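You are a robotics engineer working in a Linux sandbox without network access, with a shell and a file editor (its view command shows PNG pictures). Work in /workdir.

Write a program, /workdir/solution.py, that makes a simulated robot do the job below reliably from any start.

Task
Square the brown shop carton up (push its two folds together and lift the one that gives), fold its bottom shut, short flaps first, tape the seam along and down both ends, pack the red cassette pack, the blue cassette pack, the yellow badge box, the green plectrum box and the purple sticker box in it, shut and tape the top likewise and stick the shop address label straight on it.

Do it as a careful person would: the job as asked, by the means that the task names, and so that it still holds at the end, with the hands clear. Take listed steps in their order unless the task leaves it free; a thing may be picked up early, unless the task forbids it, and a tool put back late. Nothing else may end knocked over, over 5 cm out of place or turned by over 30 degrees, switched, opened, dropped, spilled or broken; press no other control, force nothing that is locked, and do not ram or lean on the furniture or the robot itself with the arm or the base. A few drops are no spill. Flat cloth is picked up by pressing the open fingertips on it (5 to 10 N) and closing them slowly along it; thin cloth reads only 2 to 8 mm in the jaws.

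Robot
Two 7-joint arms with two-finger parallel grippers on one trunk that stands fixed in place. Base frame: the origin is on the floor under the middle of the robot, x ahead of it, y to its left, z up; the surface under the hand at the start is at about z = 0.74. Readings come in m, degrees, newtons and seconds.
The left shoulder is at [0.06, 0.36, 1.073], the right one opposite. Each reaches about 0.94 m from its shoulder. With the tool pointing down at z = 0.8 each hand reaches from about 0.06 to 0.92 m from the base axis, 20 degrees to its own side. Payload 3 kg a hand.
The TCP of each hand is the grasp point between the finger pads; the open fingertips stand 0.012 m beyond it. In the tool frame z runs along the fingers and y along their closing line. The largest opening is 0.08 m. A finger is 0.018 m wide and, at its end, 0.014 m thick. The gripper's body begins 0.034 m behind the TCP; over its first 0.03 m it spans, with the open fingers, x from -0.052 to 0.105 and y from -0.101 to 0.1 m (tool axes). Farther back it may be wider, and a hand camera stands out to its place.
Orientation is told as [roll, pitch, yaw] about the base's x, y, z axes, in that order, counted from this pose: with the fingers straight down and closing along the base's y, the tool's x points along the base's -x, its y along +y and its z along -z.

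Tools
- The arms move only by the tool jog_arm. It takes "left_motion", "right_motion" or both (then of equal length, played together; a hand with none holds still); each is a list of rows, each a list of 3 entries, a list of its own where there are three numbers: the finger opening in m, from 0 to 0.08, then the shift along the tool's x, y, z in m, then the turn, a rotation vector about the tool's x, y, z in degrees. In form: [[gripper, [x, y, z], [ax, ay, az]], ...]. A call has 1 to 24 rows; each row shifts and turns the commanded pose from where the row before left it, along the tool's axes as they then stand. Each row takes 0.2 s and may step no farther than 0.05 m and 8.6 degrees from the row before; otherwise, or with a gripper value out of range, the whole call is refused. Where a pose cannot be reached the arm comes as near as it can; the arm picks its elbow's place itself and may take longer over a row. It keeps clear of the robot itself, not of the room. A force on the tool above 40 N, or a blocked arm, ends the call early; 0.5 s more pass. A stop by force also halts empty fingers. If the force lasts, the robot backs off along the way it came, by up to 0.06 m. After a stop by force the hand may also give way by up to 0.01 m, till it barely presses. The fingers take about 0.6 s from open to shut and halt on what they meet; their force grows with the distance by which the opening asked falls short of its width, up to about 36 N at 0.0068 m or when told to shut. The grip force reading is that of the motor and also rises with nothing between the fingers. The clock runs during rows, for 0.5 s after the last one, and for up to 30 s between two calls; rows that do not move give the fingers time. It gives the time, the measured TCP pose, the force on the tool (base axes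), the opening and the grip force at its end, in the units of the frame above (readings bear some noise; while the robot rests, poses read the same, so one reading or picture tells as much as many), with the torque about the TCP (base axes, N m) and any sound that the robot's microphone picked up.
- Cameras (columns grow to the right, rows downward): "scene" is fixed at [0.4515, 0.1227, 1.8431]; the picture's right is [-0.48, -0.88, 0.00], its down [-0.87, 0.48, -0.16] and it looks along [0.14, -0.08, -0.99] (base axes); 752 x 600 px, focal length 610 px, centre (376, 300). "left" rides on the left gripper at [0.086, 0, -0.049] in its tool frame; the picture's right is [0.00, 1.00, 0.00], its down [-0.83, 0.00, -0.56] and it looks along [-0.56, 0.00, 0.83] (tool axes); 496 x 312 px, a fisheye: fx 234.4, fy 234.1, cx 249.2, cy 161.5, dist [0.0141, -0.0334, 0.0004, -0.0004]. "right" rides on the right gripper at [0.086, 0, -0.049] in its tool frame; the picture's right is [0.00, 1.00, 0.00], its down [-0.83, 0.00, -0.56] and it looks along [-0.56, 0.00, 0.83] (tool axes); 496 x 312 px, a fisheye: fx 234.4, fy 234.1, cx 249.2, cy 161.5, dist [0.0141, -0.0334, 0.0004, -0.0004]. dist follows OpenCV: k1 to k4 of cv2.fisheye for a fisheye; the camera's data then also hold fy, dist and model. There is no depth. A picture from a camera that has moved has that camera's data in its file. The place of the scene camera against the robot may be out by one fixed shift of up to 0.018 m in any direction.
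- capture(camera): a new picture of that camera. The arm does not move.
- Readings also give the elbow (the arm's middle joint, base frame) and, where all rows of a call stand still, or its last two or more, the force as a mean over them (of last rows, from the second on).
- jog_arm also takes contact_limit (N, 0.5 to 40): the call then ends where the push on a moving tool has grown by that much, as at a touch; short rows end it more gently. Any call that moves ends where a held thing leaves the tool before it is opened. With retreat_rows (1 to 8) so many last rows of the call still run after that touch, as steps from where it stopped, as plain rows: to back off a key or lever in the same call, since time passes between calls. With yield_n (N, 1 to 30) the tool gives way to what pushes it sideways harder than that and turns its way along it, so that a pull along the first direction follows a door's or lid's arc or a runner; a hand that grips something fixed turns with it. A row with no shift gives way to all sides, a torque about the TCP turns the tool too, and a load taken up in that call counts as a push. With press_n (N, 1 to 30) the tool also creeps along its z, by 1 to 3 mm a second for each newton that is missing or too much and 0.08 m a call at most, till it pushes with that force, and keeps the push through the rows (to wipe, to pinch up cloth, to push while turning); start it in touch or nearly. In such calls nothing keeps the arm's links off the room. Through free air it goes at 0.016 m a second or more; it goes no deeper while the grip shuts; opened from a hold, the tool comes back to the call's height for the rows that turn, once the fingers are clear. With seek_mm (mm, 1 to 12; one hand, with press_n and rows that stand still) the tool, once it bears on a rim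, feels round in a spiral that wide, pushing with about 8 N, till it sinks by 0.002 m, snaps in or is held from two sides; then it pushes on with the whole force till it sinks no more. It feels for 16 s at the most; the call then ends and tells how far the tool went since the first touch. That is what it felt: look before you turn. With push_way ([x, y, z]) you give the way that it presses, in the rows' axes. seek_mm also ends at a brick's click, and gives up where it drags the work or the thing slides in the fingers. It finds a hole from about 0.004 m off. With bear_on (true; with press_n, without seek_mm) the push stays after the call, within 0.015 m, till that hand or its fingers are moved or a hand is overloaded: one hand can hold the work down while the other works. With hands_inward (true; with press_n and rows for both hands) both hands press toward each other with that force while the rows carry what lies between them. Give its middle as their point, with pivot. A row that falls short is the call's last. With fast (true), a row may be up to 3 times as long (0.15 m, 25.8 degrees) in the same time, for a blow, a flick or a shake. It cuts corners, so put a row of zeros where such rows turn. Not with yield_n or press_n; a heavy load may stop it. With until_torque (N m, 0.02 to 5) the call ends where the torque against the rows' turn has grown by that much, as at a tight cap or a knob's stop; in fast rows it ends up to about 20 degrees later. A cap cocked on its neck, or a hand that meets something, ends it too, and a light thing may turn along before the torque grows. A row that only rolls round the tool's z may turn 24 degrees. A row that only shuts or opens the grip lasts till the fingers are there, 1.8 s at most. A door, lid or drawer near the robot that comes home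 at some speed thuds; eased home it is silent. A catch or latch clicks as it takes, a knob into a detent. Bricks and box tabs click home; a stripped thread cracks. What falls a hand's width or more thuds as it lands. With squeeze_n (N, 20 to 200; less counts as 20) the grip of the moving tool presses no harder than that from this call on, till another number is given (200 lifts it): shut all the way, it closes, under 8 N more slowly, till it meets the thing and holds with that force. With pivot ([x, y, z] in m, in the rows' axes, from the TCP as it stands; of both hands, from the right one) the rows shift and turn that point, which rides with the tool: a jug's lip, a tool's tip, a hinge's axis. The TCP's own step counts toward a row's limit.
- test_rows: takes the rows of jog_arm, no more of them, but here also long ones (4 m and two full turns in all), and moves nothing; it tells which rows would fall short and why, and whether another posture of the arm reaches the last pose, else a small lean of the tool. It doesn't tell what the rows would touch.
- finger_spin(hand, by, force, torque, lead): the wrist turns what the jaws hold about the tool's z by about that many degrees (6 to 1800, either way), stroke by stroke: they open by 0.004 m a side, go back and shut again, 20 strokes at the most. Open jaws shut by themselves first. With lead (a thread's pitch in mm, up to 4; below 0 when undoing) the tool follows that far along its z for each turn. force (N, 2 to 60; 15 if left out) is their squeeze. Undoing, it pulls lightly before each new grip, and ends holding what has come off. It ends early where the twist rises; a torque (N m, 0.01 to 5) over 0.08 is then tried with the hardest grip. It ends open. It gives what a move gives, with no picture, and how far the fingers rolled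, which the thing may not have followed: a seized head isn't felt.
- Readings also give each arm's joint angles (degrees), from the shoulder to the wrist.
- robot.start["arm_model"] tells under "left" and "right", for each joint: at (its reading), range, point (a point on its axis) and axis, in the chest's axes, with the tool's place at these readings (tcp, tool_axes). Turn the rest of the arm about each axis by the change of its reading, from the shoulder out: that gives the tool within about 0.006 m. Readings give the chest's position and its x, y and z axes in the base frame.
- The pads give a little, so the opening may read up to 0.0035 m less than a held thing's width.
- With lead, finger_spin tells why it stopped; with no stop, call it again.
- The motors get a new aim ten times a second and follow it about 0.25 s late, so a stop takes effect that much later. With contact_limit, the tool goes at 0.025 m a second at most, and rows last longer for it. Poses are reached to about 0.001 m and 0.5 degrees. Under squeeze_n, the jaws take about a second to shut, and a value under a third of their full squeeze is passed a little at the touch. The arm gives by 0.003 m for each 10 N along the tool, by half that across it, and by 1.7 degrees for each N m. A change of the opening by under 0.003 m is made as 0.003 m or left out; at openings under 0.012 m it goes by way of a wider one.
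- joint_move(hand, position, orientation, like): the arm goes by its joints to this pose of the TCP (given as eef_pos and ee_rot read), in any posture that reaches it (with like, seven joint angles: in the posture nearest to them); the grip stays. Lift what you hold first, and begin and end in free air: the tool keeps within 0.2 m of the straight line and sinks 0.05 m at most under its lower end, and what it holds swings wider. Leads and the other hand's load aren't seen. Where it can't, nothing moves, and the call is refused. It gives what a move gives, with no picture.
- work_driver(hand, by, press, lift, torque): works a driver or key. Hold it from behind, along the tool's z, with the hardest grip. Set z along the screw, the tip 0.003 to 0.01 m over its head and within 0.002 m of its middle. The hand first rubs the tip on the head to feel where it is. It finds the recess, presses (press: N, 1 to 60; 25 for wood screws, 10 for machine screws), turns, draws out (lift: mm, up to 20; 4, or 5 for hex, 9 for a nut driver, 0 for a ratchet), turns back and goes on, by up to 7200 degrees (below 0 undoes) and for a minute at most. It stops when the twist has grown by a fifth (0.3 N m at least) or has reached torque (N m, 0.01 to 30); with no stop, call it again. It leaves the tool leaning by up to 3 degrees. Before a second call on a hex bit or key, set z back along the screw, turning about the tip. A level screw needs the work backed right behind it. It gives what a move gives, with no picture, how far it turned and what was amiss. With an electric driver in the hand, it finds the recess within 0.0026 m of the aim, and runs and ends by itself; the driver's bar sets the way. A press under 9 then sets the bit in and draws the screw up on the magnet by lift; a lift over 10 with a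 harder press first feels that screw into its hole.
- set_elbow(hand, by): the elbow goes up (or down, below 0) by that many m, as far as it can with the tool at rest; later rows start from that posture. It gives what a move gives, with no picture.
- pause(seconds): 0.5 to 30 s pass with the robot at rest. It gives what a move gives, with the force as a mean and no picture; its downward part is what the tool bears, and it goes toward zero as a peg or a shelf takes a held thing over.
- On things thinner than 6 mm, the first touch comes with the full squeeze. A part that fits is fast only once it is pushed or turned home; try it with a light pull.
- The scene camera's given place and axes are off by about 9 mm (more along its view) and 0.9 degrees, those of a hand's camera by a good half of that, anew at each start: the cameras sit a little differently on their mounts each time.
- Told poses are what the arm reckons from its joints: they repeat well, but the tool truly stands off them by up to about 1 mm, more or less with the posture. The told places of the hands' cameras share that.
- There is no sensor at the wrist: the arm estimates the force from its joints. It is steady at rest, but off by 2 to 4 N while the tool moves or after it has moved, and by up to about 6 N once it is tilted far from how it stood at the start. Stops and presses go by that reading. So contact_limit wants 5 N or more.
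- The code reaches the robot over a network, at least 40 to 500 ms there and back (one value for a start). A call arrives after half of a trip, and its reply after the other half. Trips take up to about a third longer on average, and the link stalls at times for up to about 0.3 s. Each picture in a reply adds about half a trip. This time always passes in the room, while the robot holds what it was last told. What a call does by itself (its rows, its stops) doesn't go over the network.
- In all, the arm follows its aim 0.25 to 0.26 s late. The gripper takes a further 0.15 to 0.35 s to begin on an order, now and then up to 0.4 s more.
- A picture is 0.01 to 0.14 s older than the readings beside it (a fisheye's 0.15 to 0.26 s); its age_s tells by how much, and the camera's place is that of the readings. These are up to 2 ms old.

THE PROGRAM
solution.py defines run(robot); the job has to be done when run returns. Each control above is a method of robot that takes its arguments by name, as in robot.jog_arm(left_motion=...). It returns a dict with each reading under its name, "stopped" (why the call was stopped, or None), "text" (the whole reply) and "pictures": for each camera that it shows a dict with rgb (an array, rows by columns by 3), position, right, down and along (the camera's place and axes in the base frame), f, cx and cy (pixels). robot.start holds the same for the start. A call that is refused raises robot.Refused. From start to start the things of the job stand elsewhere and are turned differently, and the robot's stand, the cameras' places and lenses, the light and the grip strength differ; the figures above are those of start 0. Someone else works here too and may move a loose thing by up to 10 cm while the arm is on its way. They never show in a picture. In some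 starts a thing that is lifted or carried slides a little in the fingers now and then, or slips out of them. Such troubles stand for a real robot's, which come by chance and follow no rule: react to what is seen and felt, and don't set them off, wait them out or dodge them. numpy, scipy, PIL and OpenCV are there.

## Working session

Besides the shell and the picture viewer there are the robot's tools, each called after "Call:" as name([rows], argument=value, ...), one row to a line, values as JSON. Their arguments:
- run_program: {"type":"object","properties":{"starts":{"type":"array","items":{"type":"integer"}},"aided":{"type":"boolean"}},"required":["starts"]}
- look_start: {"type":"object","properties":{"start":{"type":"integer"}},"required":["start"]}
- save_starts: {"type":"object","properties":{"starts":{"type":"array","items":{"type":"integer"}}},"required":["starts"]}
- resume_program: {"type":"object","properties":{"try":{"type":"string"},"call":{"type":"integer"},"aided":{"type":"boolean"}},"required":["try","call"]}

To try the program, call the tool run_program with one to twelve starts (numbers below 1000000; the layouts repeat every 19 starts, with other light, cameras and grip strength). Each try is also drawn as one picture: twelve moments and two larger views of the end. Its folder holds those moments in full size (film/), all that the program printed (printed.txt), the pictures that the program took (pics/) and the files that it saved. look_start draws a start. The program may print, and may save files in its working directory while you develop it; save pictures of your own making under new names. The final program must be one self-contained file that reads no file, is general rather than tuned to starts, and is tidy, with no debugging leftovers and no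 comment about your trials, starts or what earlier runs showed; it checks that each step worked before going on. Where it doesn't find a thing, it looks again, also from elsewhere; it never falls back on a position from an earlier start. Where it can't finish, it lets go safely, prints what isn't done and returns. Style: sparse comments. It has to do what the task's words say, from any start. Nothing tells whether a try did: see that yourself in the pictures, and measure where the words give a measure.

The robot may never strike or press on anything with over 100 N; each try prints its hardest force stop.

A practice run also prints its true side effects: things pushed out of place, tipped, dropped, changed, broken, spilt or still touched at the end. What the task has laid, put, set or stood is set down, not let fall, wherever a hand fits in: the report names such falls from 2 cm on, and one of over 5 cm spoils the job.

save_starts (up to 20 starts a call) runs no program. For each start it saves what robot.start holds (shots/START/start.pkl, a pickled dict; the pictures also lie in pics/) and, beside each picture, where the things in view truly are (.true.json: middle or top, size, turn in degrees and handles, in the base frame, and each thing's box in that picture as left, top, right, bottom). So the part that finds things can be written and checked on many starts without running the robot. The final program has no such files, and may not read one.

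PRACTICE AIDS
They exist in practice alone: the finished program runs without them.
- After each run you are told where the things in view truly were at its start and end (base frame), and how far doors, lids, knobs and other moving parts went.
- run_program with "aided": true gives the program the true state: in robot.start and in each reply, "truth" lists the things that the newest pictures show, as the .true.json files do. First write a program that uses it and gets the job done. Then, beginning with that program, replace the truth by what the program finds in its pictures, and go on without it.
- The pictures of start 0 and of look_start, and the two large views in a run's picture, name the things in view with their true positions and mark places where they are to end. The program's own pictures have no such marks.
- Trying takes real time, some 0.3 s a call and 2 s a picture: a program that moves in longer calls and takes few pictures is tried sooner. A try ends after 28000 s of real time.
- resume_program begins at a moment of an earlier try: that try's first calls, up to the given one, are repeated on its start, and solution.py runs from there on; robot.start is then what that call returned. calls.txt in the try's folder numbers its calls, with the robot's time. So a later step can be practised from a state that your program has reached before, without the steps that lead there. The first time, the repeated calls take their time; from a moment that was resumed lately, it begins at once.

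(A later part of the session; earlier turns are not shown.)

```bash
cd /workdir; cat src/f_poses.py src/g_items.py
```

```text
from e_world import *
# ---------------------------------------------------------------- hand poses at the carton
# u runs along the carton from the left hand to the right one, v away from the robot.

TIP = np.array([(x, y, 0.012) for x in (-0.009, 0.009) for y in (-0.012, 0.012)])
WALL = 0.113
LID = 0.0505


def pair(pose, carton, *args, **options):
    return {h: pose(carton, h, *args, **options) for h in HANDS}


def lifted(pose, by):
    return (pose[0] + by * Z, *pose[1:])


def apart(carton, poses, by):
    return {h: (pose[0] + by * SIDE[h] * carton.u, *pose[1:]) for h, pose in poses.items()}


def tip_at(point, R, into):
    """The pose that puts the foremost corner of the shut fingers at a point."""
    tips = TIP @ R.T
    return point - tips[np.argmax(tips @ into)], R, 0.0


def drag_pose(carton, hand, up=0.0):
    """Fingertips on top of the flat carton."""
    out = SIDE[hand] * carton.u
    return at_height(carton.centre + 0.105 * out, TABLE + 0.0205 + up), aim(-Z, out), 0.05


def fold_pose(carton, hand, angle, overlap=0.0, slide=0.0, up=0.0):
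    """A hand at its fold while the carton opens to `angle` and its left fold slides to the right."""
    u, v = carton.u, carton.v
    slid = slide * (1 - cos(min(angle, 84))) / (1 - cos(84))
    fold = at_height(carton.pose, TABLE + up) + (slid - 0.11 - 0.08 * cos(carton.pose[3])) * u
    if hand == "left":
        lean = np.interp(angle, [45, 80], [0, 32])
        R = turn(v, -lean) @ aim(-Z, -u)
        height = np.interp(angle, [5, 24], [0.0012, 0.003]) + 0.018 * sin(lean)
        return fold + (overlap - 0.003 * sin(angle)) * u + height * Z - R @ vec(-0.009, 0, 0.012), R, 0.03
    R = turn(v, -np.interp(angle, [20, 80], [0, 48])) @ aim(-Z, u)
    fold += (0.22 + 0.16 * cos(angle) - overlap) * u + (0.003 + 0.163 * sin(angle)) * Z
    return fold - R @ vec(-0.009, 0, np.interp(angle, [2, 45, 80], [0.005, 0.003, 0.002])), R, 0.03


def pinch_pose(carton, hand, point, roll, off):
    """Shut fingers against an end wall at `point`, the hand rolled about the carton's length."""
    out = SIDE[hand] * carton.u
    spin = turn(carton.u, -roll)
    p, R, _ = tip_at((WALL + off) * out, aim(0.25 * carton.v - cos(25) * out - sin(25) * Z, Z), -out)
    return point + spin @ p, spin @ R, 0.0


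def shear_pose(carton, hand, angle, sharp, off=0.0):
    """Shut fingers by a corner of the upturned carton, which opens to `angle`; `sharp` picks the diagonal."""
    u, v = SIDE[hand] * carton.u, SIDE[hand] * carton.v
    along, out = cos(angle) * u + sin(angle) * v, sin(angle) * u - cos(angle) * v
    R = aim(0.25 * carton.v - cos(25) * u - sin(25) * Z, Z)
    return tip_at(carton.centre + 0.11 * u + sharp * 0.036 * along + (CARD + off) * out, R, -out)


def flip_pose(carton, hand, goal, quarter, t, off=-0.003, up=0.0):
    """The pinched carton at share `t` of a quarter turn (or of none) on its way to `goal`."""
    now = carton.moved(*(carton.pose[:3] + t * (goal - carton.pose[:3])))
    grip = {1: (0, -0.025, 0), 0: (0, 0, 0.02), -1: (0, 0.02, 0.045) if carton.roll % 2 else (0, 0, 0.01)}[quarter]
    hull = np.array([(0, y, z) for y in (-0.083, 0.083) for z in (-0.05 if carton.sealed else -0.128, 0.128)])
    height = -(hull @ turn(X, -90 * (carton.roll + quarter * t)).T)[:, 2].min()
    point = at_height(now.pose, TABLE + height + up) + turn(Z, now.pose[2]) @ turn(X, -90 * quarter * t) @ grip
    return pinch_pose(now, hand, point, {1: -22, 0: 10, -1: 68}[quarter] + 90 * quarter * t, off)


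def straddle_pose(carton, hand, angle, opening=0.08, roll=None, lift=0.0, back=0.0):
    """One finger folds the short flap to `angle`; the other stands outside the near long flap."""
    c, v, out = carton.centre, carton.v, SIDE[hand] * carton.u
    R = aim(-cos(15) * out - sin(15) * Z, Z)
    R = turn(cross(R[:, 0], v), roll or np.interp(angle, [30, 92], [18, 36])) @ R
    face, rise = cos(angle) * out + sin(angle) * Z, cos(angle) * Z - sin(angle) * out
    point = c + 0.11 * out + 0.044 * Z + np.interp(angle, [0, 90], [0.04, 0.022]) * rise
    point += (0.003 + lift - 0.004 * sin(angle) ** 4) * face
    inner = np.sign(R[:, 1] @ v)
    tips = np.array([R @ vec(x, inner * (opening / 2 + y), 0.012) for x in (-0.009, 0.009) for y in (0, 0.0135)])
    p = point - tips[np.argmin(tips @ face)]
    return p - (0.026 + (p + tips.mean(0) - c) @ v) * v + back * out, R, opening


def seam_pose(carton, angle, along, lean, off=0.0, radius=0.066):
    """The left hand's far finger on the far long flap; once the jaws span the seam, they hold both."""
    c, u, v = carton.centre, carton.u, carton.v
    R = aim(lean * u - Z, -u)
    point = c + along * u + 0.08 * v + 0.048 * Z + radius * (cos(angle) * Z - sin(angle) * v)
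    point += (0.003 + off) * (cos(angle) * v + sin(angle) * Z)
    opening = min(0.08, 2 * (point - c) @ v)
    return point - R @ vec(0.009, 0, 0.012) - opening / 2 * v, R, opening


def flap_pose(carton, hand, long, angle, side, off=0.0, up=0.0):
    """Shut fingers on a top flap that leans out by `angle`: inside it (side -1) or outside (+1)."""
    end = SIDE[hand] * carton.u
    out = SIDE[hand] * carton.v if long else end
    hinge = carton.centre + (0.08 * out + 0.048 * Z + 0.025 * end if long else 0.11 * out + 0.044 * Z)
    rise, face = cos(angle) * Z + sin(angle) * out, side * (cos(angle) * out - sin(angle) * Z)
    lean = (0.25 if side > 0 else 0.15) if long else (0.4 if side > 0 else 0.0)
    R = aim(-Z - 0.25 * end - lean * out, end)
    corner = np.sign(R.T @ -face)[:2] * ((0, 0.0145) if long else (0.009, 0))
    point = hinge + (0.08 * rise + 0.018 * R[:, 2] if R[:, 2] @ face > 0 else 0.062 * rise) + 0.0015 * face
    if side > 0:
        off += np.interp(angle, [35, 80], [0, 0.014])
    return point - R @ vec(*corner, 0.012) + up * Z + off * side * out, R, 0.0


def gun_pose(carton, grasp, along, height, lean):
    """The pose that puts the gun's roller at a place on the seam's plane, leaning to the left."""
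    u = carton.u
    axes = aim(carton.v, cos(lean) * Z - sin(lean) * u) @ DOWN
    R = axes @ grasp[1].T
    return carton.centre + along * u + height * Z - axes @ GUN_ROLLER - R @ grasp[0], R, 0.0


def roller_pose(carton, grasp, mark, lean, force=5.5, least=0.004, off=0.0):
    """The gun pressing its roller on the tape's way, allowing for how the arm gives.

    Marks below 0 are metres down the right wall, 0 to 1 is its corner, 1 to 2 the lid,
    2 to 3 the left corner, and above 3 metres down the left wall.
    """
    angle = np.interp(mark, [0, 1, 2, 3], [0, 90, 90, 180])
    face = vec(cos(angle), sin(angle))
    place = vec(np.interp(mark, [1, 2], [0.1095, -0.1095]), 0.0475 + min(mark, 0, 3 - mark)) + (0.015 + off) * face
    stiff = vec(sin(lean + 10.8), -cos(lean + 10.8))
    give = np.outer(stiff, stiff) / 2500 + (np.eye(2) - np.outer(stiff, stiff)) / 450
    force = max(force, least / (face @ give @ face))
    return gun_pose(carton, grasp, *(place - give @ (force * face - (0, 1))), lean)


def look_pose(carton, hand, posture):
    """The hand camera looks at the carton from beyond its end."""
    if posture == "inward":
        return (*pinch_pose(carton, hand, carton.centre + 0.17 * Z, 15, 0.085)[:2], 0.0)
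    out = SIDE[hand] * carton.u
    low = carton.sealed and carton.roll == UPRIGHT
    return at_height(carton.centre + 0.23 * out, 1.0 if low else 1.07), aim(-Z - 0.3 * out, out), 0.08


def work_room(place):
    """The room that the carton and the hands take near the table, from squaring to the last flap."""
    standing = Carton(np.r_[place, 90, np.zeros(8)], UPTURNED)
    lying = replace(standing, roll=LYING).moved(*lying_place(place))
    spread = Carton(np.r_[place, 90, [90] * 4, -125, -125, -110, -110], UPRIGHT, True)
    poses = [flip_pose(lying, h, place, 1, t, off) for h in HANDS for t, off in ((0, 0.03), (0, 0), (1, 0), (1, 0.03))]
    for start, goal in ((standing, lying.pose[:3]), (lying, place)):
        sealed = replace(start, sealed=True)
        poses += [flip_pose(sealed, h, goal, -1, t, off) for h in HANDS for t in (0, 0.5, 1) for off in (0, 0.03)]
    for h in HANDS:
        poses += [straddle_pose(spread, h, a) for a in (-25, 45, 92)]
        poses += [straddle_pose(spread, h, 92, 0.034, 60, back=back) for back in (0, 0.07)]
        poses += [flap_pose(spread, h, long, 80, 1) for long in (0, 1)]
    return np.concatenate([*(hand_shape(*p) for p in poses), standing.boxes(), lying.boxes(), spread.boxes()])


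def lying_place(place):
    return np.r_[place[:2] - 0.03 * heading(place[2] + 90)[:2], place[2]]


def squaring_room(flat, slide):
    poses = [fold_pose(flat, h, angle, -0.008, slide) for h in HANDS for angle in (2, 24, 45, 62, 84)]
    poses.append(fold_pose(flat, "left", 84, -0.02, slide))
    return np.concatenate([*(hand_shape(*p) for p in poses), flat.boxes()])
from f_poses import *
# ---------------------------------------------------------------- handling the items

SOFT_GRIP, FULL_GRIP = 20, 200


@dataclass
class Grasp:
    """How a hand takes an item: the camera's bearing from the item's length, and the hand's lean."""
    hand: str
    side: int
    roll: float
    pitch: float
    offset: float

    @property
    def fits_carton(self):
        return self.side % 180 == 0 and self.roll == 0 and abs(self.pitch) < 12 and self.offset >= 0

    def width(self, item):
        return item.size[1 if self.side % 180 == 0 else 0]

    def pose(self, item):
        camera = heading(item.pose[2] + self.side)
        R = aim(-Z, camera)
        tall = item.size[2] > 0.045
        point = item.foot + (item.size[2] - (0.01 if tall else 0.002)) * Z
        if self.side % 180 == 0 and item.size[0] < 0.09:
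            point += self.offset * item.size[0] * camera
        opening = min(0.08, self.width(item) + 0.016)
        return point, turn(R[:, 0], self.roll) @ turn(R[:, 1], self.pitch) @ R, opening


def backed(pose, by):
    return (pose[0] - by * pose[1][:, 2], *pose[1:])


class Handler(World):
    """Picks items up and sets them down."""

    def __init__(self, robot):
        super().__init__(robot)
        self.held = None
        self.place = self.keep_free = None

    def can_reach(self, hand, pose, obstacles, room=0.004, ease=0.4):
        """Whether the hand gets to a pose, coming along its fingers."""
        way = [backed(pose, by) for by in (0.09, 0.03, 0)]
        if gap(np.concatenate([hand_shape(*p) for p in way]), obstacles) < room:
            return False
        return self.rig.arms[hand].posture(way, "down", obstacles)[1] > ease

    def grasps(self, item, obstacles):
        """The ways to take an item, best first."""
        near = "left" if item.pose[1] > -0.03 else "right"

        def cost(g):
            camera_away = heading(item.pose[2] + g.side) @ (X + SIDE[g.hand] * -Y)
            return 6 * (not g.fits_carton) + 2 * (g.hand != near) + (g.roll ** 2 + g.pitch ** 2) / 150 + camera_away / 4

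        options = itertools.product(HANDS, (0, 180, 90, 270), (0, -9, 9, -18, 18), (0, -9, 9, -20, 20), (0.29, -0.1))
        for grasp in sorted((Grasp(*option) for option in options), key=cost):
            if grasp.width(item) < 0.072 and self.can_reach(grasp.hand, grasp.pose(item), obstacles):
                yield grasp

    def packing_obstacles(self, colour):
        """What will stand around an item once its turn to be packed comes."""
        earlier = list(ITEMS)[:list(ITEMS).index(colour) + 1]
        return np.concatenate([self.obstacles("carton", *earlier), open_carton(self.place).boxes()])

    def ready_to_pack(self, colour, item):
        """Whether the item can be taken straight into the open carton."""
        obstacles = self.packing_obstacles(colour)
        grasps = (Grasp(hand, side, 0, pitch, 0.29) for pitch in (0, 9, -9) for hand in HANDS for side in (0, 180))
        return any(self.can_reach(grasp.hand, grasp.pose(item), obstacles, 0.007) for grasp in grasps)

    def loosest(self, colour):
        """The item itself if the fingers get around it, or else its nearest neighbour that they do."""
        shape = self.items[colour].boxes()
        order = sorted(self.items, key=lambda c: gap(self.items[c].boxes(), shape))
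        return next((c for c in order if next(self.grasps(self.items[c], self.obstacles(c)), None)), colour)

    def refind(self, colour, views=()):
        item = views and self.find_item(colour, views)
        self.items[colour] = item or self.search(lambda v: self.find_item(colour, v))
        return self.items[colour]

    def reach_for(self, colour, grasp):
        """Goes down around an item, looking on the way; tells whether it is between the fingers."""
        rig, hand, item = self.rig, grasp.hand, self.items[colour]
        self.home(OTHER[hand])
        self.travel(hand, (*backed(grasp.pose(item), 0.09)[:2], 0.08), "down", then=[grasp.pose(item)])
        above = rig.told[hand][0]
        seen = self.refind(colour, [self.view(hand)])
        seen.pose[2] = item.pose[2] + wrap(seen.pose[2] - item.pose[2], 180)
        if norm(rig.told[hand][0] - above) > 0.001:
            return False
        if norm((seen.pose - item.pose) / (0.008, 0.008, 8)) > 1 or not np.allclose(seen.size, item.size):
            return False
        pose = grasp.pose(seen)
        rig.move(hand, backed(pose, 0.05), step=0.014, dwell=2)
        met = rig.move(hand, pose, step=0.01, contact_limit=10)
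        if not met and not misplaced(self.view(hand), seen.boxes(), colour):
            return True
        rig.move(hand, backed(pose, 0.09), step=0.012, dwell=2)
        self.refind(colour, [self.view(hand)])
        return False

    def pick(self, colour):
        rig = self.rig
        for _ in range(5):
            grasp = next(self.grasps(self.items[colour], self.obstacles(colour)), None)
            if grasp is None:
                self.refind(colour)
            elif self.reach_for(colour, grasp):
                break
        else:
            raise Setback(f"the fingers do not get around the {ITEMS[colour][0]}")
        hand, (p, R) = grasp.hand, rig.told[grasp.hand]
        rig.fingers(hand, 0.0, squeeze_n=SOFT_GRIP)
        self.held = colour, grasp
        self.take(hand, colour, placed(self.items[colour].boxes(), -R.T @ p, R.T))
        self.check_hold()
        rig.shift(hand, 0.015 * Z, step=0.005, dwell=2)
        self.check_hold()
        rig.shift(hand, 0.065 * Z, step=0.015)
        self.check_hold()
        return grasp

    def check_hold(self):
        colour, grasp = self.held
        if abs(self.rig.width(grasp.hand) - grasp.width(self.items[colour])) > 0.007:
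            raise Setback(f"the {ITEMS[colour][0]} is not in the fingers")

    def carry(self, pose, then):
        self.travel(self.held[1].hand, pose[:2], "down", then=[then])
        self.check_hold()

    def let_go(self, clear):
        colour, grasp = self.held
        rig, hand = self.rig, grasp.hand
        rig.fingers(hand, min(0.08, grasp.width(self.items[colour]) + clear))
        self.held = None
        self.leave(hand)
        rig.move(hand, backed(rig.told[hand], 0.04), step=0.012)

    def parking_spot(self, avoid=NOTHING):
        """A free place for the held item, if possible one from which it can be taken for packing."""
        colour, grasp = self.held
        item, obstacles = self.items[colour], self.obstacles(colour)
        bare = self.bare | (np.linalg.norm(GRID - item.foot, axis=2) < 0.6 * item.size[0] + 0.035)
        free = cv2.distanceTransform(bare.astype(np.uint8), cv2.DIST_L2, 3) * 0.01
        cells = GRID[::2, ::2][(free > 0.6 * item.size[0] + 0.01)[::2, ::2]]
        cells = cells[(cells[:, 0] < 0.8) & (cells[:, 0] > self.edge + 0.04) & (cells[:, 1] * SIDE[grasp.hand] < 0.3)]
        cells = cells[np.argsort(np.linalg.norm(cells - item.foot, axis=1))]
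        keep_free = np.concatenate([self.keep_free, avoid])
        hand_room = min(0.008, gap(hand_shape(*grasp.pose(item)), obstacles[:1]) - 0.001)
        for (room, choosy), cell in itertools.product(((0.035, True), (0.015, True), (0.015, False)), cells):
            for yaw in (0, 90):
                spot = replace(item, pose=np.r_[cell[:2], item.pose[2] + wrap(yaw - item.pose[2], 180)])
                shape = spot.boxes()
                if gap(shape, obstacles[1:]) < room or gap(shape, keep_free) < room / 2:
                    continue
                if self.can_reach(grasp.hand, grasp.pose(spot), obstacles, hand_room, 0.8 if choosy else 0.5):
                    if not choosy or self.ready_to_pack(colour, spot):
                        return spot
        raise Setback("there is no free place on the table")

    def set_down(self, spot):
        colour, grasp = self.held
        pose = grasp.pose(spot)[:2]
        self.carry(lifted(pose, 0.08), pose)
        self.rig.move(grasp.hand, lifted(pose, 0.025), step=0.014)
        self.rig.move(grasp.hand, lifted(pose, -0.001), step=0.006, contact_limit=8)
        self.let_go(0.016)
        self.items[colour] = spot
        self.rig.move(grasp.hand, (*backed(pose, 0.1), 0.08), dwell=2)
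        self.refind(colour, [self.view(grasp.hand)])

    def make_way(self, colour):
        """Sets an item aside, or first the neighbour that keeps the fingers from it."""
        first = self.loosest(colour)
        self.pick(first)
        self.set_down(self.parking_spot(NOTHING if first == colour else grown(self.items[colour].boxes(), 0.09)))

    def withdraw(self, hand):
        """Backs a hand off and up, gently, into free air."""
        rig = self.rig
        for _ in range(4):
            rig.told[hand] = rig.pose(hand)
            if gap(hand_shape(*rig.told[hand], rig.width(hand)), self.obstacles()) > 0.06:
                return
            try:
                rig.move(hand, backed(rig.told[hand], 0.025), step=0.01, contact_limit=15)
                rig.shift(hand, 0.06 * Z, step=0.01, contact_limit=15)
            except Setback as setback:
                print(f"while backing off: {setback}")

    def drop_task(self):
        """After a setback: sets a held item down, or looks for it if it is gone."""
        if not self.held:
            return
        colour, grasp = self.held
        try:
            self.check_hold()
        except Setback:
            self.rig.fingers(grasp.hand, min(0.08, self.rig.width(grasp.hand) + 0.012))
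            self.held = None
            self.leave(grasp.hand)
            self.withdraw(grasp.hand)
            self.rig.fingers(grasp.hand, 0.08)
            self.refind(colour, [self.view(grasp.hand)])
            return
        self.rig.told[grasp.hand] = self.rig.pose(grasp.hand)
        self.rig.shift(grasp.hand, 0.1 * Z, step=0.01)
        self.set_down(self.parking_spot())
```

```bash
cd /workdir; cat src/h_carton.py src/i_flaps.py
```

```text
from g_items import *
# ---------------------------------------------------------------- squaring and turning the carton

# How far the fingers push past the folds at each angle: hard until the carton gives, then lightly.
OPENING_ARC = ((2, 0.011), (5, 0.011), (10, 0.007), (16, 0.005), (24, 0.003), (35, 0.003), (45, 0.002),
               (55, 0.002), (60, 0.002), (65, 0.001), (70, 0.001), (75, 0.001), (80, 0.001), (84, 0.001))


def low_part(boxes):
    return boxes[corners(boxes).reshape(len(boxes), 8, 3)[..., 2].min(1) < TABLE + 0.1]


def sheet(carton):
    return placed(block((-0.19, 0.19), (-0.129, 0.129), (0, 0.012)), at_height(carton.pose, TABLE), turn(Z, carton.pose[2]))


def between(a, b, t):
    return a.moved(*(a.pose + t * (b.pose - a.pose))[:3])


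class Folder(Handler):
    """Squares the carton up, turns it over and works its flaps."""

    def __init__(self, robot):
        super().__init__(robot)
        self.flat_place = None
        self.slide = 0.0

    def standing_things(self):
        return self.obstacles("carton", *ITEMS)[2:]

    def plan(self):
        """Chooses where to work: within both arms' reach, on the table, and clear of the feeder."""
        feeder, gun = self.fixtures()[2:], self.gun.body
        options = []

        def crowding(shape):
            return 0.8 * (gap(shape, gun) < 0.012) - 120 * min(gap(shape, feeder), 0.02)

        for yaw in (-90, -97, -83):
            room = low_part(work_room(vec(0, 0, yaw)))
            for x, y in itertools.product(np.arange(0.44, 0.57, 0.015), np.arange(-0.14, -0.01, 0.02)):
                place, stretch = vec(x, y, yaw), norm(vec(x, y) - self.rig.arms["left"].points[1, :2])
                if x > self.edge + 0.1 + abs(yaw + 90) * 0.002 and stretch < 0.66:
                    shape = placed(room, at_height(place, 0), np.eye(3))
                    cost = norm((place - (0.49, -0.06, -90)) / (0.04, 0.06, 4)) + 60 * max(0, stretch - 0.63)
                    options.append((cost + crowding(shape), place, shape))
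        best = None
        for cost, place, shape in sorted(options, key=lambda option: option[0])[:12]:
            for slide in (0.143, 0.07, 0.0):
                flat = flat_carton(*lying_place(place) - np.r_[(slide - 0.08) * heading(place[2])[:2], 0])
                squaring = low_part(squaring_room(flat, slide))
                room = np.concatenate([shape, squaring])
                in_the_way = sum(gap(room, item.boxes()) < 0.012 for item in self.items.values())
                total = cost + crowding(squaring) + 0.4 * in_the_way
                if best is None or total < best[0]:
                    best = total, place, flat, slide, room
        if best is None:
            raise Setback("there is no room to work on the carton")
        _, self.place, self.flat_place, self.slide, self.keep_free = best

    def drag_way(self):
        """Stops for the flat carton on its way to its place, clear of gun and feeder, and the room it sweeps."""
        fixed, start, goal = self.standing_things(), self.carton, self.flat_place
        best = None
        shifts = sorted(itertools.product((0, -0.04, 0.04, -0.08), (0, -0.05, 0.05)), key=norm)
        for shift, share in itertools.product(shifts, (0.5, 0.0, 1.0)):
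            via = between(start, goal, 0.5)
            via = between(start, goal, share).moved(*(via.pose[:2] + shift), between(start, goal, share).pose[2])
            if via.pose[0] < self.edge + 0.07:
                continue
            way = [between(a, b, t) for a, b in ((start, via), (via, goal)) for t in np.linspace(0, 1, 7)[1:]]
            room = np.concatenate([sheet(c) for c in way])
            clear = min(gap(room, fixed), gap(sheet(start), fixed), 0.015) - 0.02 * norm(shift) - 0.001 * (share != 0.5)
            if best is None or clear > best[0]:
                best = clear, way, room
        return best[1:]

    def clear_room(self):
        """Sets aside the items that stand where the carton or the hands will be, or too close to them."""
        def astray(colour):
            item = self.items[colour]
            if gap(item.boxes(), self.keep_free) < 0.006:
                return True
            return not self.ready_to_pack(colour, item) and not any(self.grasps(item, self.packing_obstacles(colour)))

        working = self.keep_free
        if self.carton.pose[3] < 20:
            self.keep_free = np.concatenate([working, self.drag_way()[1]])
        try:
            for _ in range(10):
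                colour = next(filter(astray, self.items), None)
                if colour:
                    self.make_way(colour)
        finally:
            self.keep_free = working

    def see_flat_carton(self):
        """Looks from above the folds; gives the views."""
        above = apart(self.carton, pair(drag_pose, self.carton, 0.25), 0.06)
        self.bring_both([above, pair(drag_pose, self.carton), pair(drag_pose, self.flat_place)], "down")
        self.rig.pause(0.5)
        views = [self.view(h) for h in HANDS]
        self.fit_carton(views, [self.carton], np.zeros(9))
        return views

    def drag(self):
        """Slides the flat carton to its place with the fingertips on top of it."""
        rig = self.rig
        for _ in range(4):
            self.clear_room()
            before = self.carton
            self.update_items(self.see_flat_carton())
            if norm((self.carton.pose - self.flat_place.pose)[:3] / (0.008, 0.008, 2.5)) < 1:
                return
            way, room = self.drag_way()
            if norm(self.carton.centre - before.centre) > 0.01 or any(gap(room, t.boxes()) < 0.003 for t in self.items.values()):
                continue
            rig.both([pair(drag_pose, self.carton, up) for up in (0.1, 0.03)])
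            rig.both([pair(drag_pose, self.carton, 0.008)], step=0.006, dwell=1)
            rest = [rig.force(h)[2] for h in HANDS]
            for up in (0.002, 0.0005, -0.001):
                rig.both([pair(drag_pose, self.carton, up)], step=0.002, dwell=2)
                if min(rig.force(h)[2] - before for h, before in zip(HANDS, rest)) > 7:
                    break
            rig.both([pair(drag_pose, c, up) for c in way], step=0.012, deg=3, dwell=1)
            self.carton = way[-1]
            rig.both([pair(drag_pose, self.carton, up) for up in (0.02, 0.12)])
        raise Setback("the flat carton is not at its place")

    def update_items(self, views):
        """Follows items that somebody has moved."""
        for colour, item in self.items.items():
            shape = item.boxes()
            good, bad, _ = Cover(views, shape, colour, 0.02).counts(shape)
            if bad > 0.5 * good + 20:
                self.items[colour] = self.find_item(colour, views) or item

    def see_carton(self, hands=HANDS, posture="down", guesses=None, corner=2, bottom=2, top=2):
        """Looks at the squared carton; the numbers say how unsure its corners and flaps are, in degrees."""
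        if len(hands) == 1:
            self.travel(hands[0], look_pose(self.carton, hands[0], posture), posture)
        else:
            self.bring_both([pair(look_pose, self.carton, posture)], posture)
        self.rig.pause(0.5)
        views = [self.view(h) for h in hands]
        slack = np.r_[corner, [0 if self.carton.sealed else bottom] * 4, [top] * 4]
        try:
            self.fit_carton(views, guesses or [self.carton], slack)
        except Setback:
            rolls = [replace(self.carton, roll=roll) for roll in range(4)] if self.carton.roll or len(self.items) == len(ITEMS) else []
            self.fit_carton(views, rolls or [self.carton], np.r_[15, 25 * (slack[1:] > 0)])
        return views

    def open_up(self):
        """Pushes the folds together, lifts the right one, and bends the corners past square."""
        rig, carton, level = self.rig, self.carton, {h: 0.0 for h in HANDS}

        def folds(angle, overlap, up=0.0):
            return {h: fold_pose(carton, h, angle, overlap, self.slide, level[h] + up) for h in HANDS}

        p, R, _ = folds(84, 0)["left"]
        away = [(p - 0.015 * carton.u + 0.01 * Z, R), (p - 0.14 * carton.u + 0.16 * Z, R)]
        for h, last in (("left", away), ("right", [folds(134, 0)["right"], folds(87, 0)["right"], lifted(folds(87, -0.05)["right"], 0.06)])):
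            self.travel(h, folds(2, -0.008, 0.1)[h], "down", then=[folds(a, 0)[h] for a in (2, 24, 45, 65, 84)] + last)
        rig.both([folds(2, -0.008, 0.02)], step=0.02)
        rig.both([folds(2, -0.008, 0.003)], step=0.004)
        level = self.feel_table(folds(2, -0.008))
        rig.both([folds(2, -0.008), folds(*OPENING_ARC[0])], step=0.004, dwell=1)
        self.carton = carton.opened(60, self.slide)
        rig.both([folds(*point) for point in OPENING_ARC[1:]], step=0.008, deg=4)
        rig.move("right", folds(87, 0, -0.004)["right"], step=0.003)
        rig.move("left", away, step=0.015)
        self.bend_corners(87)

    def feel_table(self, poses):
        """How much higher than expected each hand finds the table."""
        rig, level = self.rig, {}
        before = {h: rig.force(h)[2] for h in HANDS}
        for depth in (0.002, 0.004, 0.006):
            lower = {h: (at_height(poses[h][0], TABLE + 0.012 - depth), *poses[h][1:]) for h in HANDS if h not in level}
            rig.go(step=0.001, dwell=2, **lower)
            for h in HANDS:
                if h not in level and (abs(rig.force(h)[2] - before[h]) > 4 or depth > 0.005):
                    level[h] = rig.pose(h)[0][2] - TABLE - 0.0122
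            if len(level) == 2:
                return level

    def bend_corners(self, start):
        """Bends the corners well past square, twice, and eases them back to it."""
        def sweep(a, b, up):
            angles = np.linspace(a, b, int(abs(b - a) / 4) + 2)
            self.rig.move("right", [fold_pose(self.carton, "right", angle, up=up) for angle in angles], step=0.012, dwell=4)

        for begin, end in ((start, 95), (95, 87)):
            sweep(begin, 134, -0.002)
            sweep(134, end, -0.001)
        self.rig.shift("right", 0.02 * Z + 0.004 * self.carton.u, step=0.005)
        self.rig.shift("right", 0.05 * self.carton.u + 0.04 * Z, step=0.015)
        self.carton = self.carton.opened(88)

    def square(self):
        if self.carton.pose[3] < 20:
            self.drag()
            self.open_up()
        for allowed in (4, 6, 9, 12):
            self.see_carton(corner=30)
            angle = self.carton.pose[3]
            if abs(angle - 90) < allowed:
                return
            if angle < 20:
                raise Setback("the carton has fallen flat again")
            start = fold_pose(self.carton, "right", angle, -0.008, up=-0.002)
            then = [start, *(fold_pose(self.carton, "right", a) for a in (90, 134))]
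            self.rig.shift("left", 0.05 * Z - 0.06 * self.carton.u)
            self.travel("right", (start[0] + 0.05 * Z + 0.02 * self.carton.u, *start[1:]), "down", then=then)
            self.rig.move("right", start, step=0.01)
            self.bend_corners(angle)
        raise Setback("the carton does not stay square")

    def true_up(self):
        """Pushes the sharp corners of the upturned carton together."""
        rig, carton = self.rig, self.carton
        start = carton.pose[3]
        sharp = np.sign(90 - start)

        def at(angle, off):
            return pair(shear_pose, carton, angle, sharp, off)

        rig.both([{h: lifted(pose, up) for h, pose in at(start, 0.05).items()} for up in (0.08, 0)], deg=7)
        rig.both([at(start, off) for off in (0.012, -0.001)], step=0.006, dwell=1)
        rig.both([at(angle, -0.002) for angle in np.linspace(start, 90 + 2 * sharp, 9)], step=0.003, dwell=2)
        rig.both([at(90, 0), at(90, 0.04)], step=0.006)
        carton.pose[3] = 90
        rig.both([pair(look_pose, carton, "inward")], step=0.03, deg=6)
        self.see_carton(posture="inward", corner=10)

    def flip(self, quarter):
        """Pinches the end walls and gives the carton a quarter turn (or none) just off the table."""
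        rig, carton = self.rig, self.carton
        roll = (carton.roll + quarter) % 4
        goal = lying_place(self.place) if roll % 2 else self.place

        def at(t, **options):
            return pair(flip_pose, carton, goal, quarter, t, **options)

        rig.both([at(0, off=0.05, up=0.08), at(0, off=0.03)], deg=7)
        rig.both([at(0)], step=0.004, dwell=2)
        up = 0.006 if quarter else 0.0005
        after = replace(carton.moved(*goal), roll=roll)
        try:
            rig.both([at(0, up=0.7 * up), *(at(t, up=up) for t in np.linspace(0, 1, 19)), at(1, up=0.001)],
                     step=0.012, deg=5.1, dwell=2)
            self.carton = after
        finally:
            rig.both([apart(after, rig.told, 0.035)], step=0.008)
        rig.both([pair(look_pose, after, "inward")], step=0.03, deg=6)
        self.see_carton(posture="inward", guesses=[after, replace(after, roll=carton.roll)], corner=6, bottom=4, top=4)

    def turn_to(self, roll):
        """Turns the carton until it stands that way up at its place, with its corners square."""
        guesses = [replace(self.carton, roll=(self.carton.roll + k) % 4) for k in (0, 1, -1)]
        self.see_carton(posture="inward", guesses=guesses, corner=6)
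        pushes = 0
        for _ in range(12):
            skew = 0 if self.carton.sealed else 90 - self.carton.pose[3]
            if self.carton.roll == LYING and skew > 12:
                self.square()
                self.see_carton(posture="inward")
            elif self.carton.roll != roll:
                self.flip(1 if self.carton.roll < roll else -1)
            elif abs(skew) > 5 + 2 * pushes:
                self.true_up()
                pushes += 1
            elif norm((self.carton.pose[:3] - self.place) / (0.018, 0.018, 6)) > 1:
                self.flip(0)
            else:
                return
        raise Setback("the carton keeps slipping from the fingers")
from h_carton import *
# ---------------------------------------------------------------- flaps and packing

# The hands' roll and opening while they fold the near long flap over the short ones.
NEAR_FLAP = ((42, 0.066), (48, 0.054), (54, 0.043), (58, 0.033), (60, 0.024), (60, 0.016))
# Where the TCP lets each item go: along, across and above the carton's middle, roll, pitch, camera's side.
SEATS = {
    "red": (0.059, 0, 0.027, 15, 0, -1),
    "blue": (-0.059, 0, 0.029, -15, 0, -1),
    "yellow": (0, 0.019, 0.001, 0, 5, -1),
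    "green": (0, 0.019, 0.016, 0, 0, -1),
    "purple": (0, -0.024, 0.002, 0, 5, 1),
}


def seat_pose(carton, colour, up=0.0):
    along, across, height, roll, pitch, camera = SEATS[colour]
    along -= np.sign(along) * min(0.008, up / 4)
    R = aim(-Z, camera * carton.v)
    R = turn(carton.v, -roll) @ turn(R[:, 1], pitch) @ R
    return carton.centre + along * carton.u + across * carton.v + (height + up) * Z, R


class Packer(Folder):
    """Works the flaps and fills the carton."""

    def see_flaps(self, expected, posture="down"):
        """Looks at the standing carton after its upper flaps were worked."""
        before = replace(self.carton, pose=self.carton.pose.copy())
        self.carton.flaps[:] = expected
        unsure = {"bottom" if self.carton.roll == UPTURNED else "top": 25}
        return self.see_carton(posture=posture, guesses=[self.carton, before], **unsure)

    def leave_short_flap(self, hand):
        rig, carton = self.rig, self.carton
        rig.move(hand, [straddle_pose(carton, hand, 92, opening, 60) for opening in (0.022, 0.028, 0.034)], dwell=2)
        rig.move(hand, straddle_pose(carton, hand, 92, 0.034, 60, lift=0.008), step=0.005)
        rig.move(hand, straddle_pose(carton, hand, 92, 0.034, 60, lift=0.008, back=0.07), step=0.01)

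    def leave_seam(self):
        p, R = self.rig.told["left"]
        self.rig.move("left", [(p + 0.02 * Z, R, 0.04), (p + 0.04 * Z, R, 0.07), (p + 0.1 * Z, R, 0.08)], step=0.005)

    def fold_flaps(self):
        """Folds the short flaps, then the long ones, which stay low enough to keep the short ones down."""
        rig, carton = self.rig, self.carton
        start = min(*carton.flaps[:2], 5) - 5
        above = {h: lifted(straddle_pose(carton, h, start, lift=0.05), 0.12) for h in HANDS}
        self.bring_both([above, *(pair(straddle_pose, carton, *args) for args in ([start], [92], [92, 0.016, 60]))], "inward")
        rig.both([pair(straddle_pose, carton, start, lift=lift) for lift in (0.05, 0.004)], step=0.02)
        rig.both([pair(straddle_pose, carton, angle) for angle in np.linspace(start, 92, 19)], step=0.006, dwell=2)
        for roll, opening in NEAR_FLAP:
            rig.both([pair(straddle_pose, carton, 92, opening, roll)], deg=3, dwell=2)
        carton.flaps[:2] = 90
        self.leave_short_flap("left")
        rig.shift("left", 0.12 * Z - 0.03 * carton.u)
        p, R, opening = seam_pose(carton, 0, -0.1, 0.3, 0.01)
        self.travel("left", (p + 0.1 * Z, R, opening), "down", then=[seam_pose(carton, a, -0.02, 0.3) for a in (0, 94)],
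                    beside=rig.shape("right"))
        rig.move("left", [lifted(seam_pose(carton, 0, -0.02, 0.3, 0.02), up) for up in (0.05, 0)], step=0.02)
        rig.move("left", [seam_pose(carton, a, -0.02, 0.3) for a in np.linspace(0, 60, 13)], step=0.006, dwell=2)
        self.leave_short_flap("right")
        rig.move("left", [seam_pose(carton, a, -0.02, 0.3) for a in np.linspace(60, 94, 8)], step=0.006, dwell=2)
        rig.pause(2)
        self.leave_seam()
        rig.shift("right", 0.08 * carton.u + 0.15 * Z)
        self.see_flaps([89, 89, 42, 42])

    def shut(self):
        for _ in range(3):
            flaps = self.carton.flaps
            shorts_in = min(flaps[:2]) > 40
            if shorts_in and min(flaps[2:]) > 28:
                return
            if max(flaps[2:]) > (28 if shorts_in else 3):
                self.bend_flaps(True, -1, -max(flaps[2:]), 25, 5)
                self.see_flaps([*flaps[:2], -5, -5])
            if min(flaps[2:]) < -14 or min(flaps[:2]) < -35:
                self.raise_flaps()
            self.fold_flaps()
        raise Setback("the flaps do not stay folded")

    def fold_end(self):
        self.see_flaps(self.carton.flaps)
        self.shut()

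    def bend_flaps(self, long, side, start, most, end):
        """Pushes two opposite flaps from leaning out by `start` to `most`, and eases off to `end`."""
        rig, carton = self.rig, self.carton

        def at(angle, **options):
            return pair(flap_pose, carton, long, angle, side, **options)

        off = 0.008 if side < 0 else 0.0
        self.bring_both([apart(carton, at(start, off=off, up=0.11), 0.06), at(start), at(most), at(end, up=0.13)], "down")
        rig.both([at(start, off=off, up=0.11), at(start, off=off)], step=0.015)
        rig.both([at(angle) for angle in np.linspace(start, most, 20)], step=0.01, dwell=3)
        above = at(end, off=0.005, up=0.13)
        rig.both([at(angle) for angle in np.linspace(most, end, 7)] + [above, apart(carton, above, 0.06)], step=0.015)

    def spread_flaps(self):
        """Bends the top flaps outward, so that a hand can reach into the carton."""
        for _ in range(3):
            flaps = self.carton.flaps.copy()
            if max(flaps[:2]) < -55 and max(flaps[2:]) < -45:
                return
            if max(flaps[:2]) >= -55:
                self.bend_flaps(False, -1, -max(flaps[:2]), 125, 60)
            if max(flaps[2:]) >= -45:
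                self.bend_flaps(True, -1, -max(flaps[2:]), 110, 45)
            self.see_flaps([-66, -66, -57, -57])
        raise Setback("the top flaps do not stay spread")

    def raise_flaps(self):
        flaps = self.carton.flaps.copy()
        if min(flaps[2:]) < -14:
            self.bend_flaps(True, 1, 23 - min(flaps[2:]), -13, 30)
        if min(flaps[:2]) < -35:
            self.bend_flaps(False, 1, 22 - min(flaps[:2]), -2, 30)
        self.see_flaps([-20, -20, -5, -5])

    def holds(self, colour, views):
        """Whether the item is seen inside the carton."""
        carton, size = self.carton, ITEMS[colour][1]
        places = [p - carton.centre for view in views for p in blobs(view, colour, TABLE + 0.06, 0.5 * size[0] * size[1])]
        return any(abs(p @ carton.u) < 0.11 and abs(p @ carton.v) < 0.08 for p in places)

    def pack(self, colour):
        rig = self.rig
        if colour not in self.items:
            return
        for _ in range(3):
            if self.loosest(colour) != colour:
                self.make_way(colour)
            grasp = self.pick(colour)
            if grasp.fits_carton:
                break
            self.set_down(self.parking_spot())
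        else:
            raise Setback(f"no grip on the {ITEMS[colour][0]} fits into the carton")
        hand = grasp.hand
        for _ in range(3):
            before = self.carton.centre
            self.carry(seat_pose(self.carton, colour, 0.21), seat_pose(self.carton, colour))
            rig.pause(0.5)
            self.fit_carton([self.view(hand)], [self.carton], np.r_[np.zeros(5), [2] * 4])
            if norm(self.carton.centre - before) < 0.015:
                break
        rig.move(hand, seat_pose(self.carton, colour, 0.115), step=0.02)
        self.check_hold()
        rig.move(hand, [seat_pose(self.carton, colour, up) for up in (0.032, 0)], step=0.01, contact_limit=8)
        if rig.pose(hand)[0][2] > seat_pose(self.carton, colour, 0.018)[0][2]:
            raise Setback(f"the {ITEMS[colour][0]} does not go into the carton")
        self.let_go(0.006)
        rig.move(hand, seat_pose(self.carton, colour, 0.1), step=0.015)
        rig.move(hand, (seat_pose(self.carton, colour, 0.21)[0], aim(-Z, SEATS[colour][5] * self.carton.v), 0.08), dwell=2)
        view = self.view(hand)
        if not self.holds(colour, [view]):
            self.refind(colour, [view])
            raise Setback(f"the {ITEMS[colour][0]} is not in the carton")
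        del self.items[colour]
```

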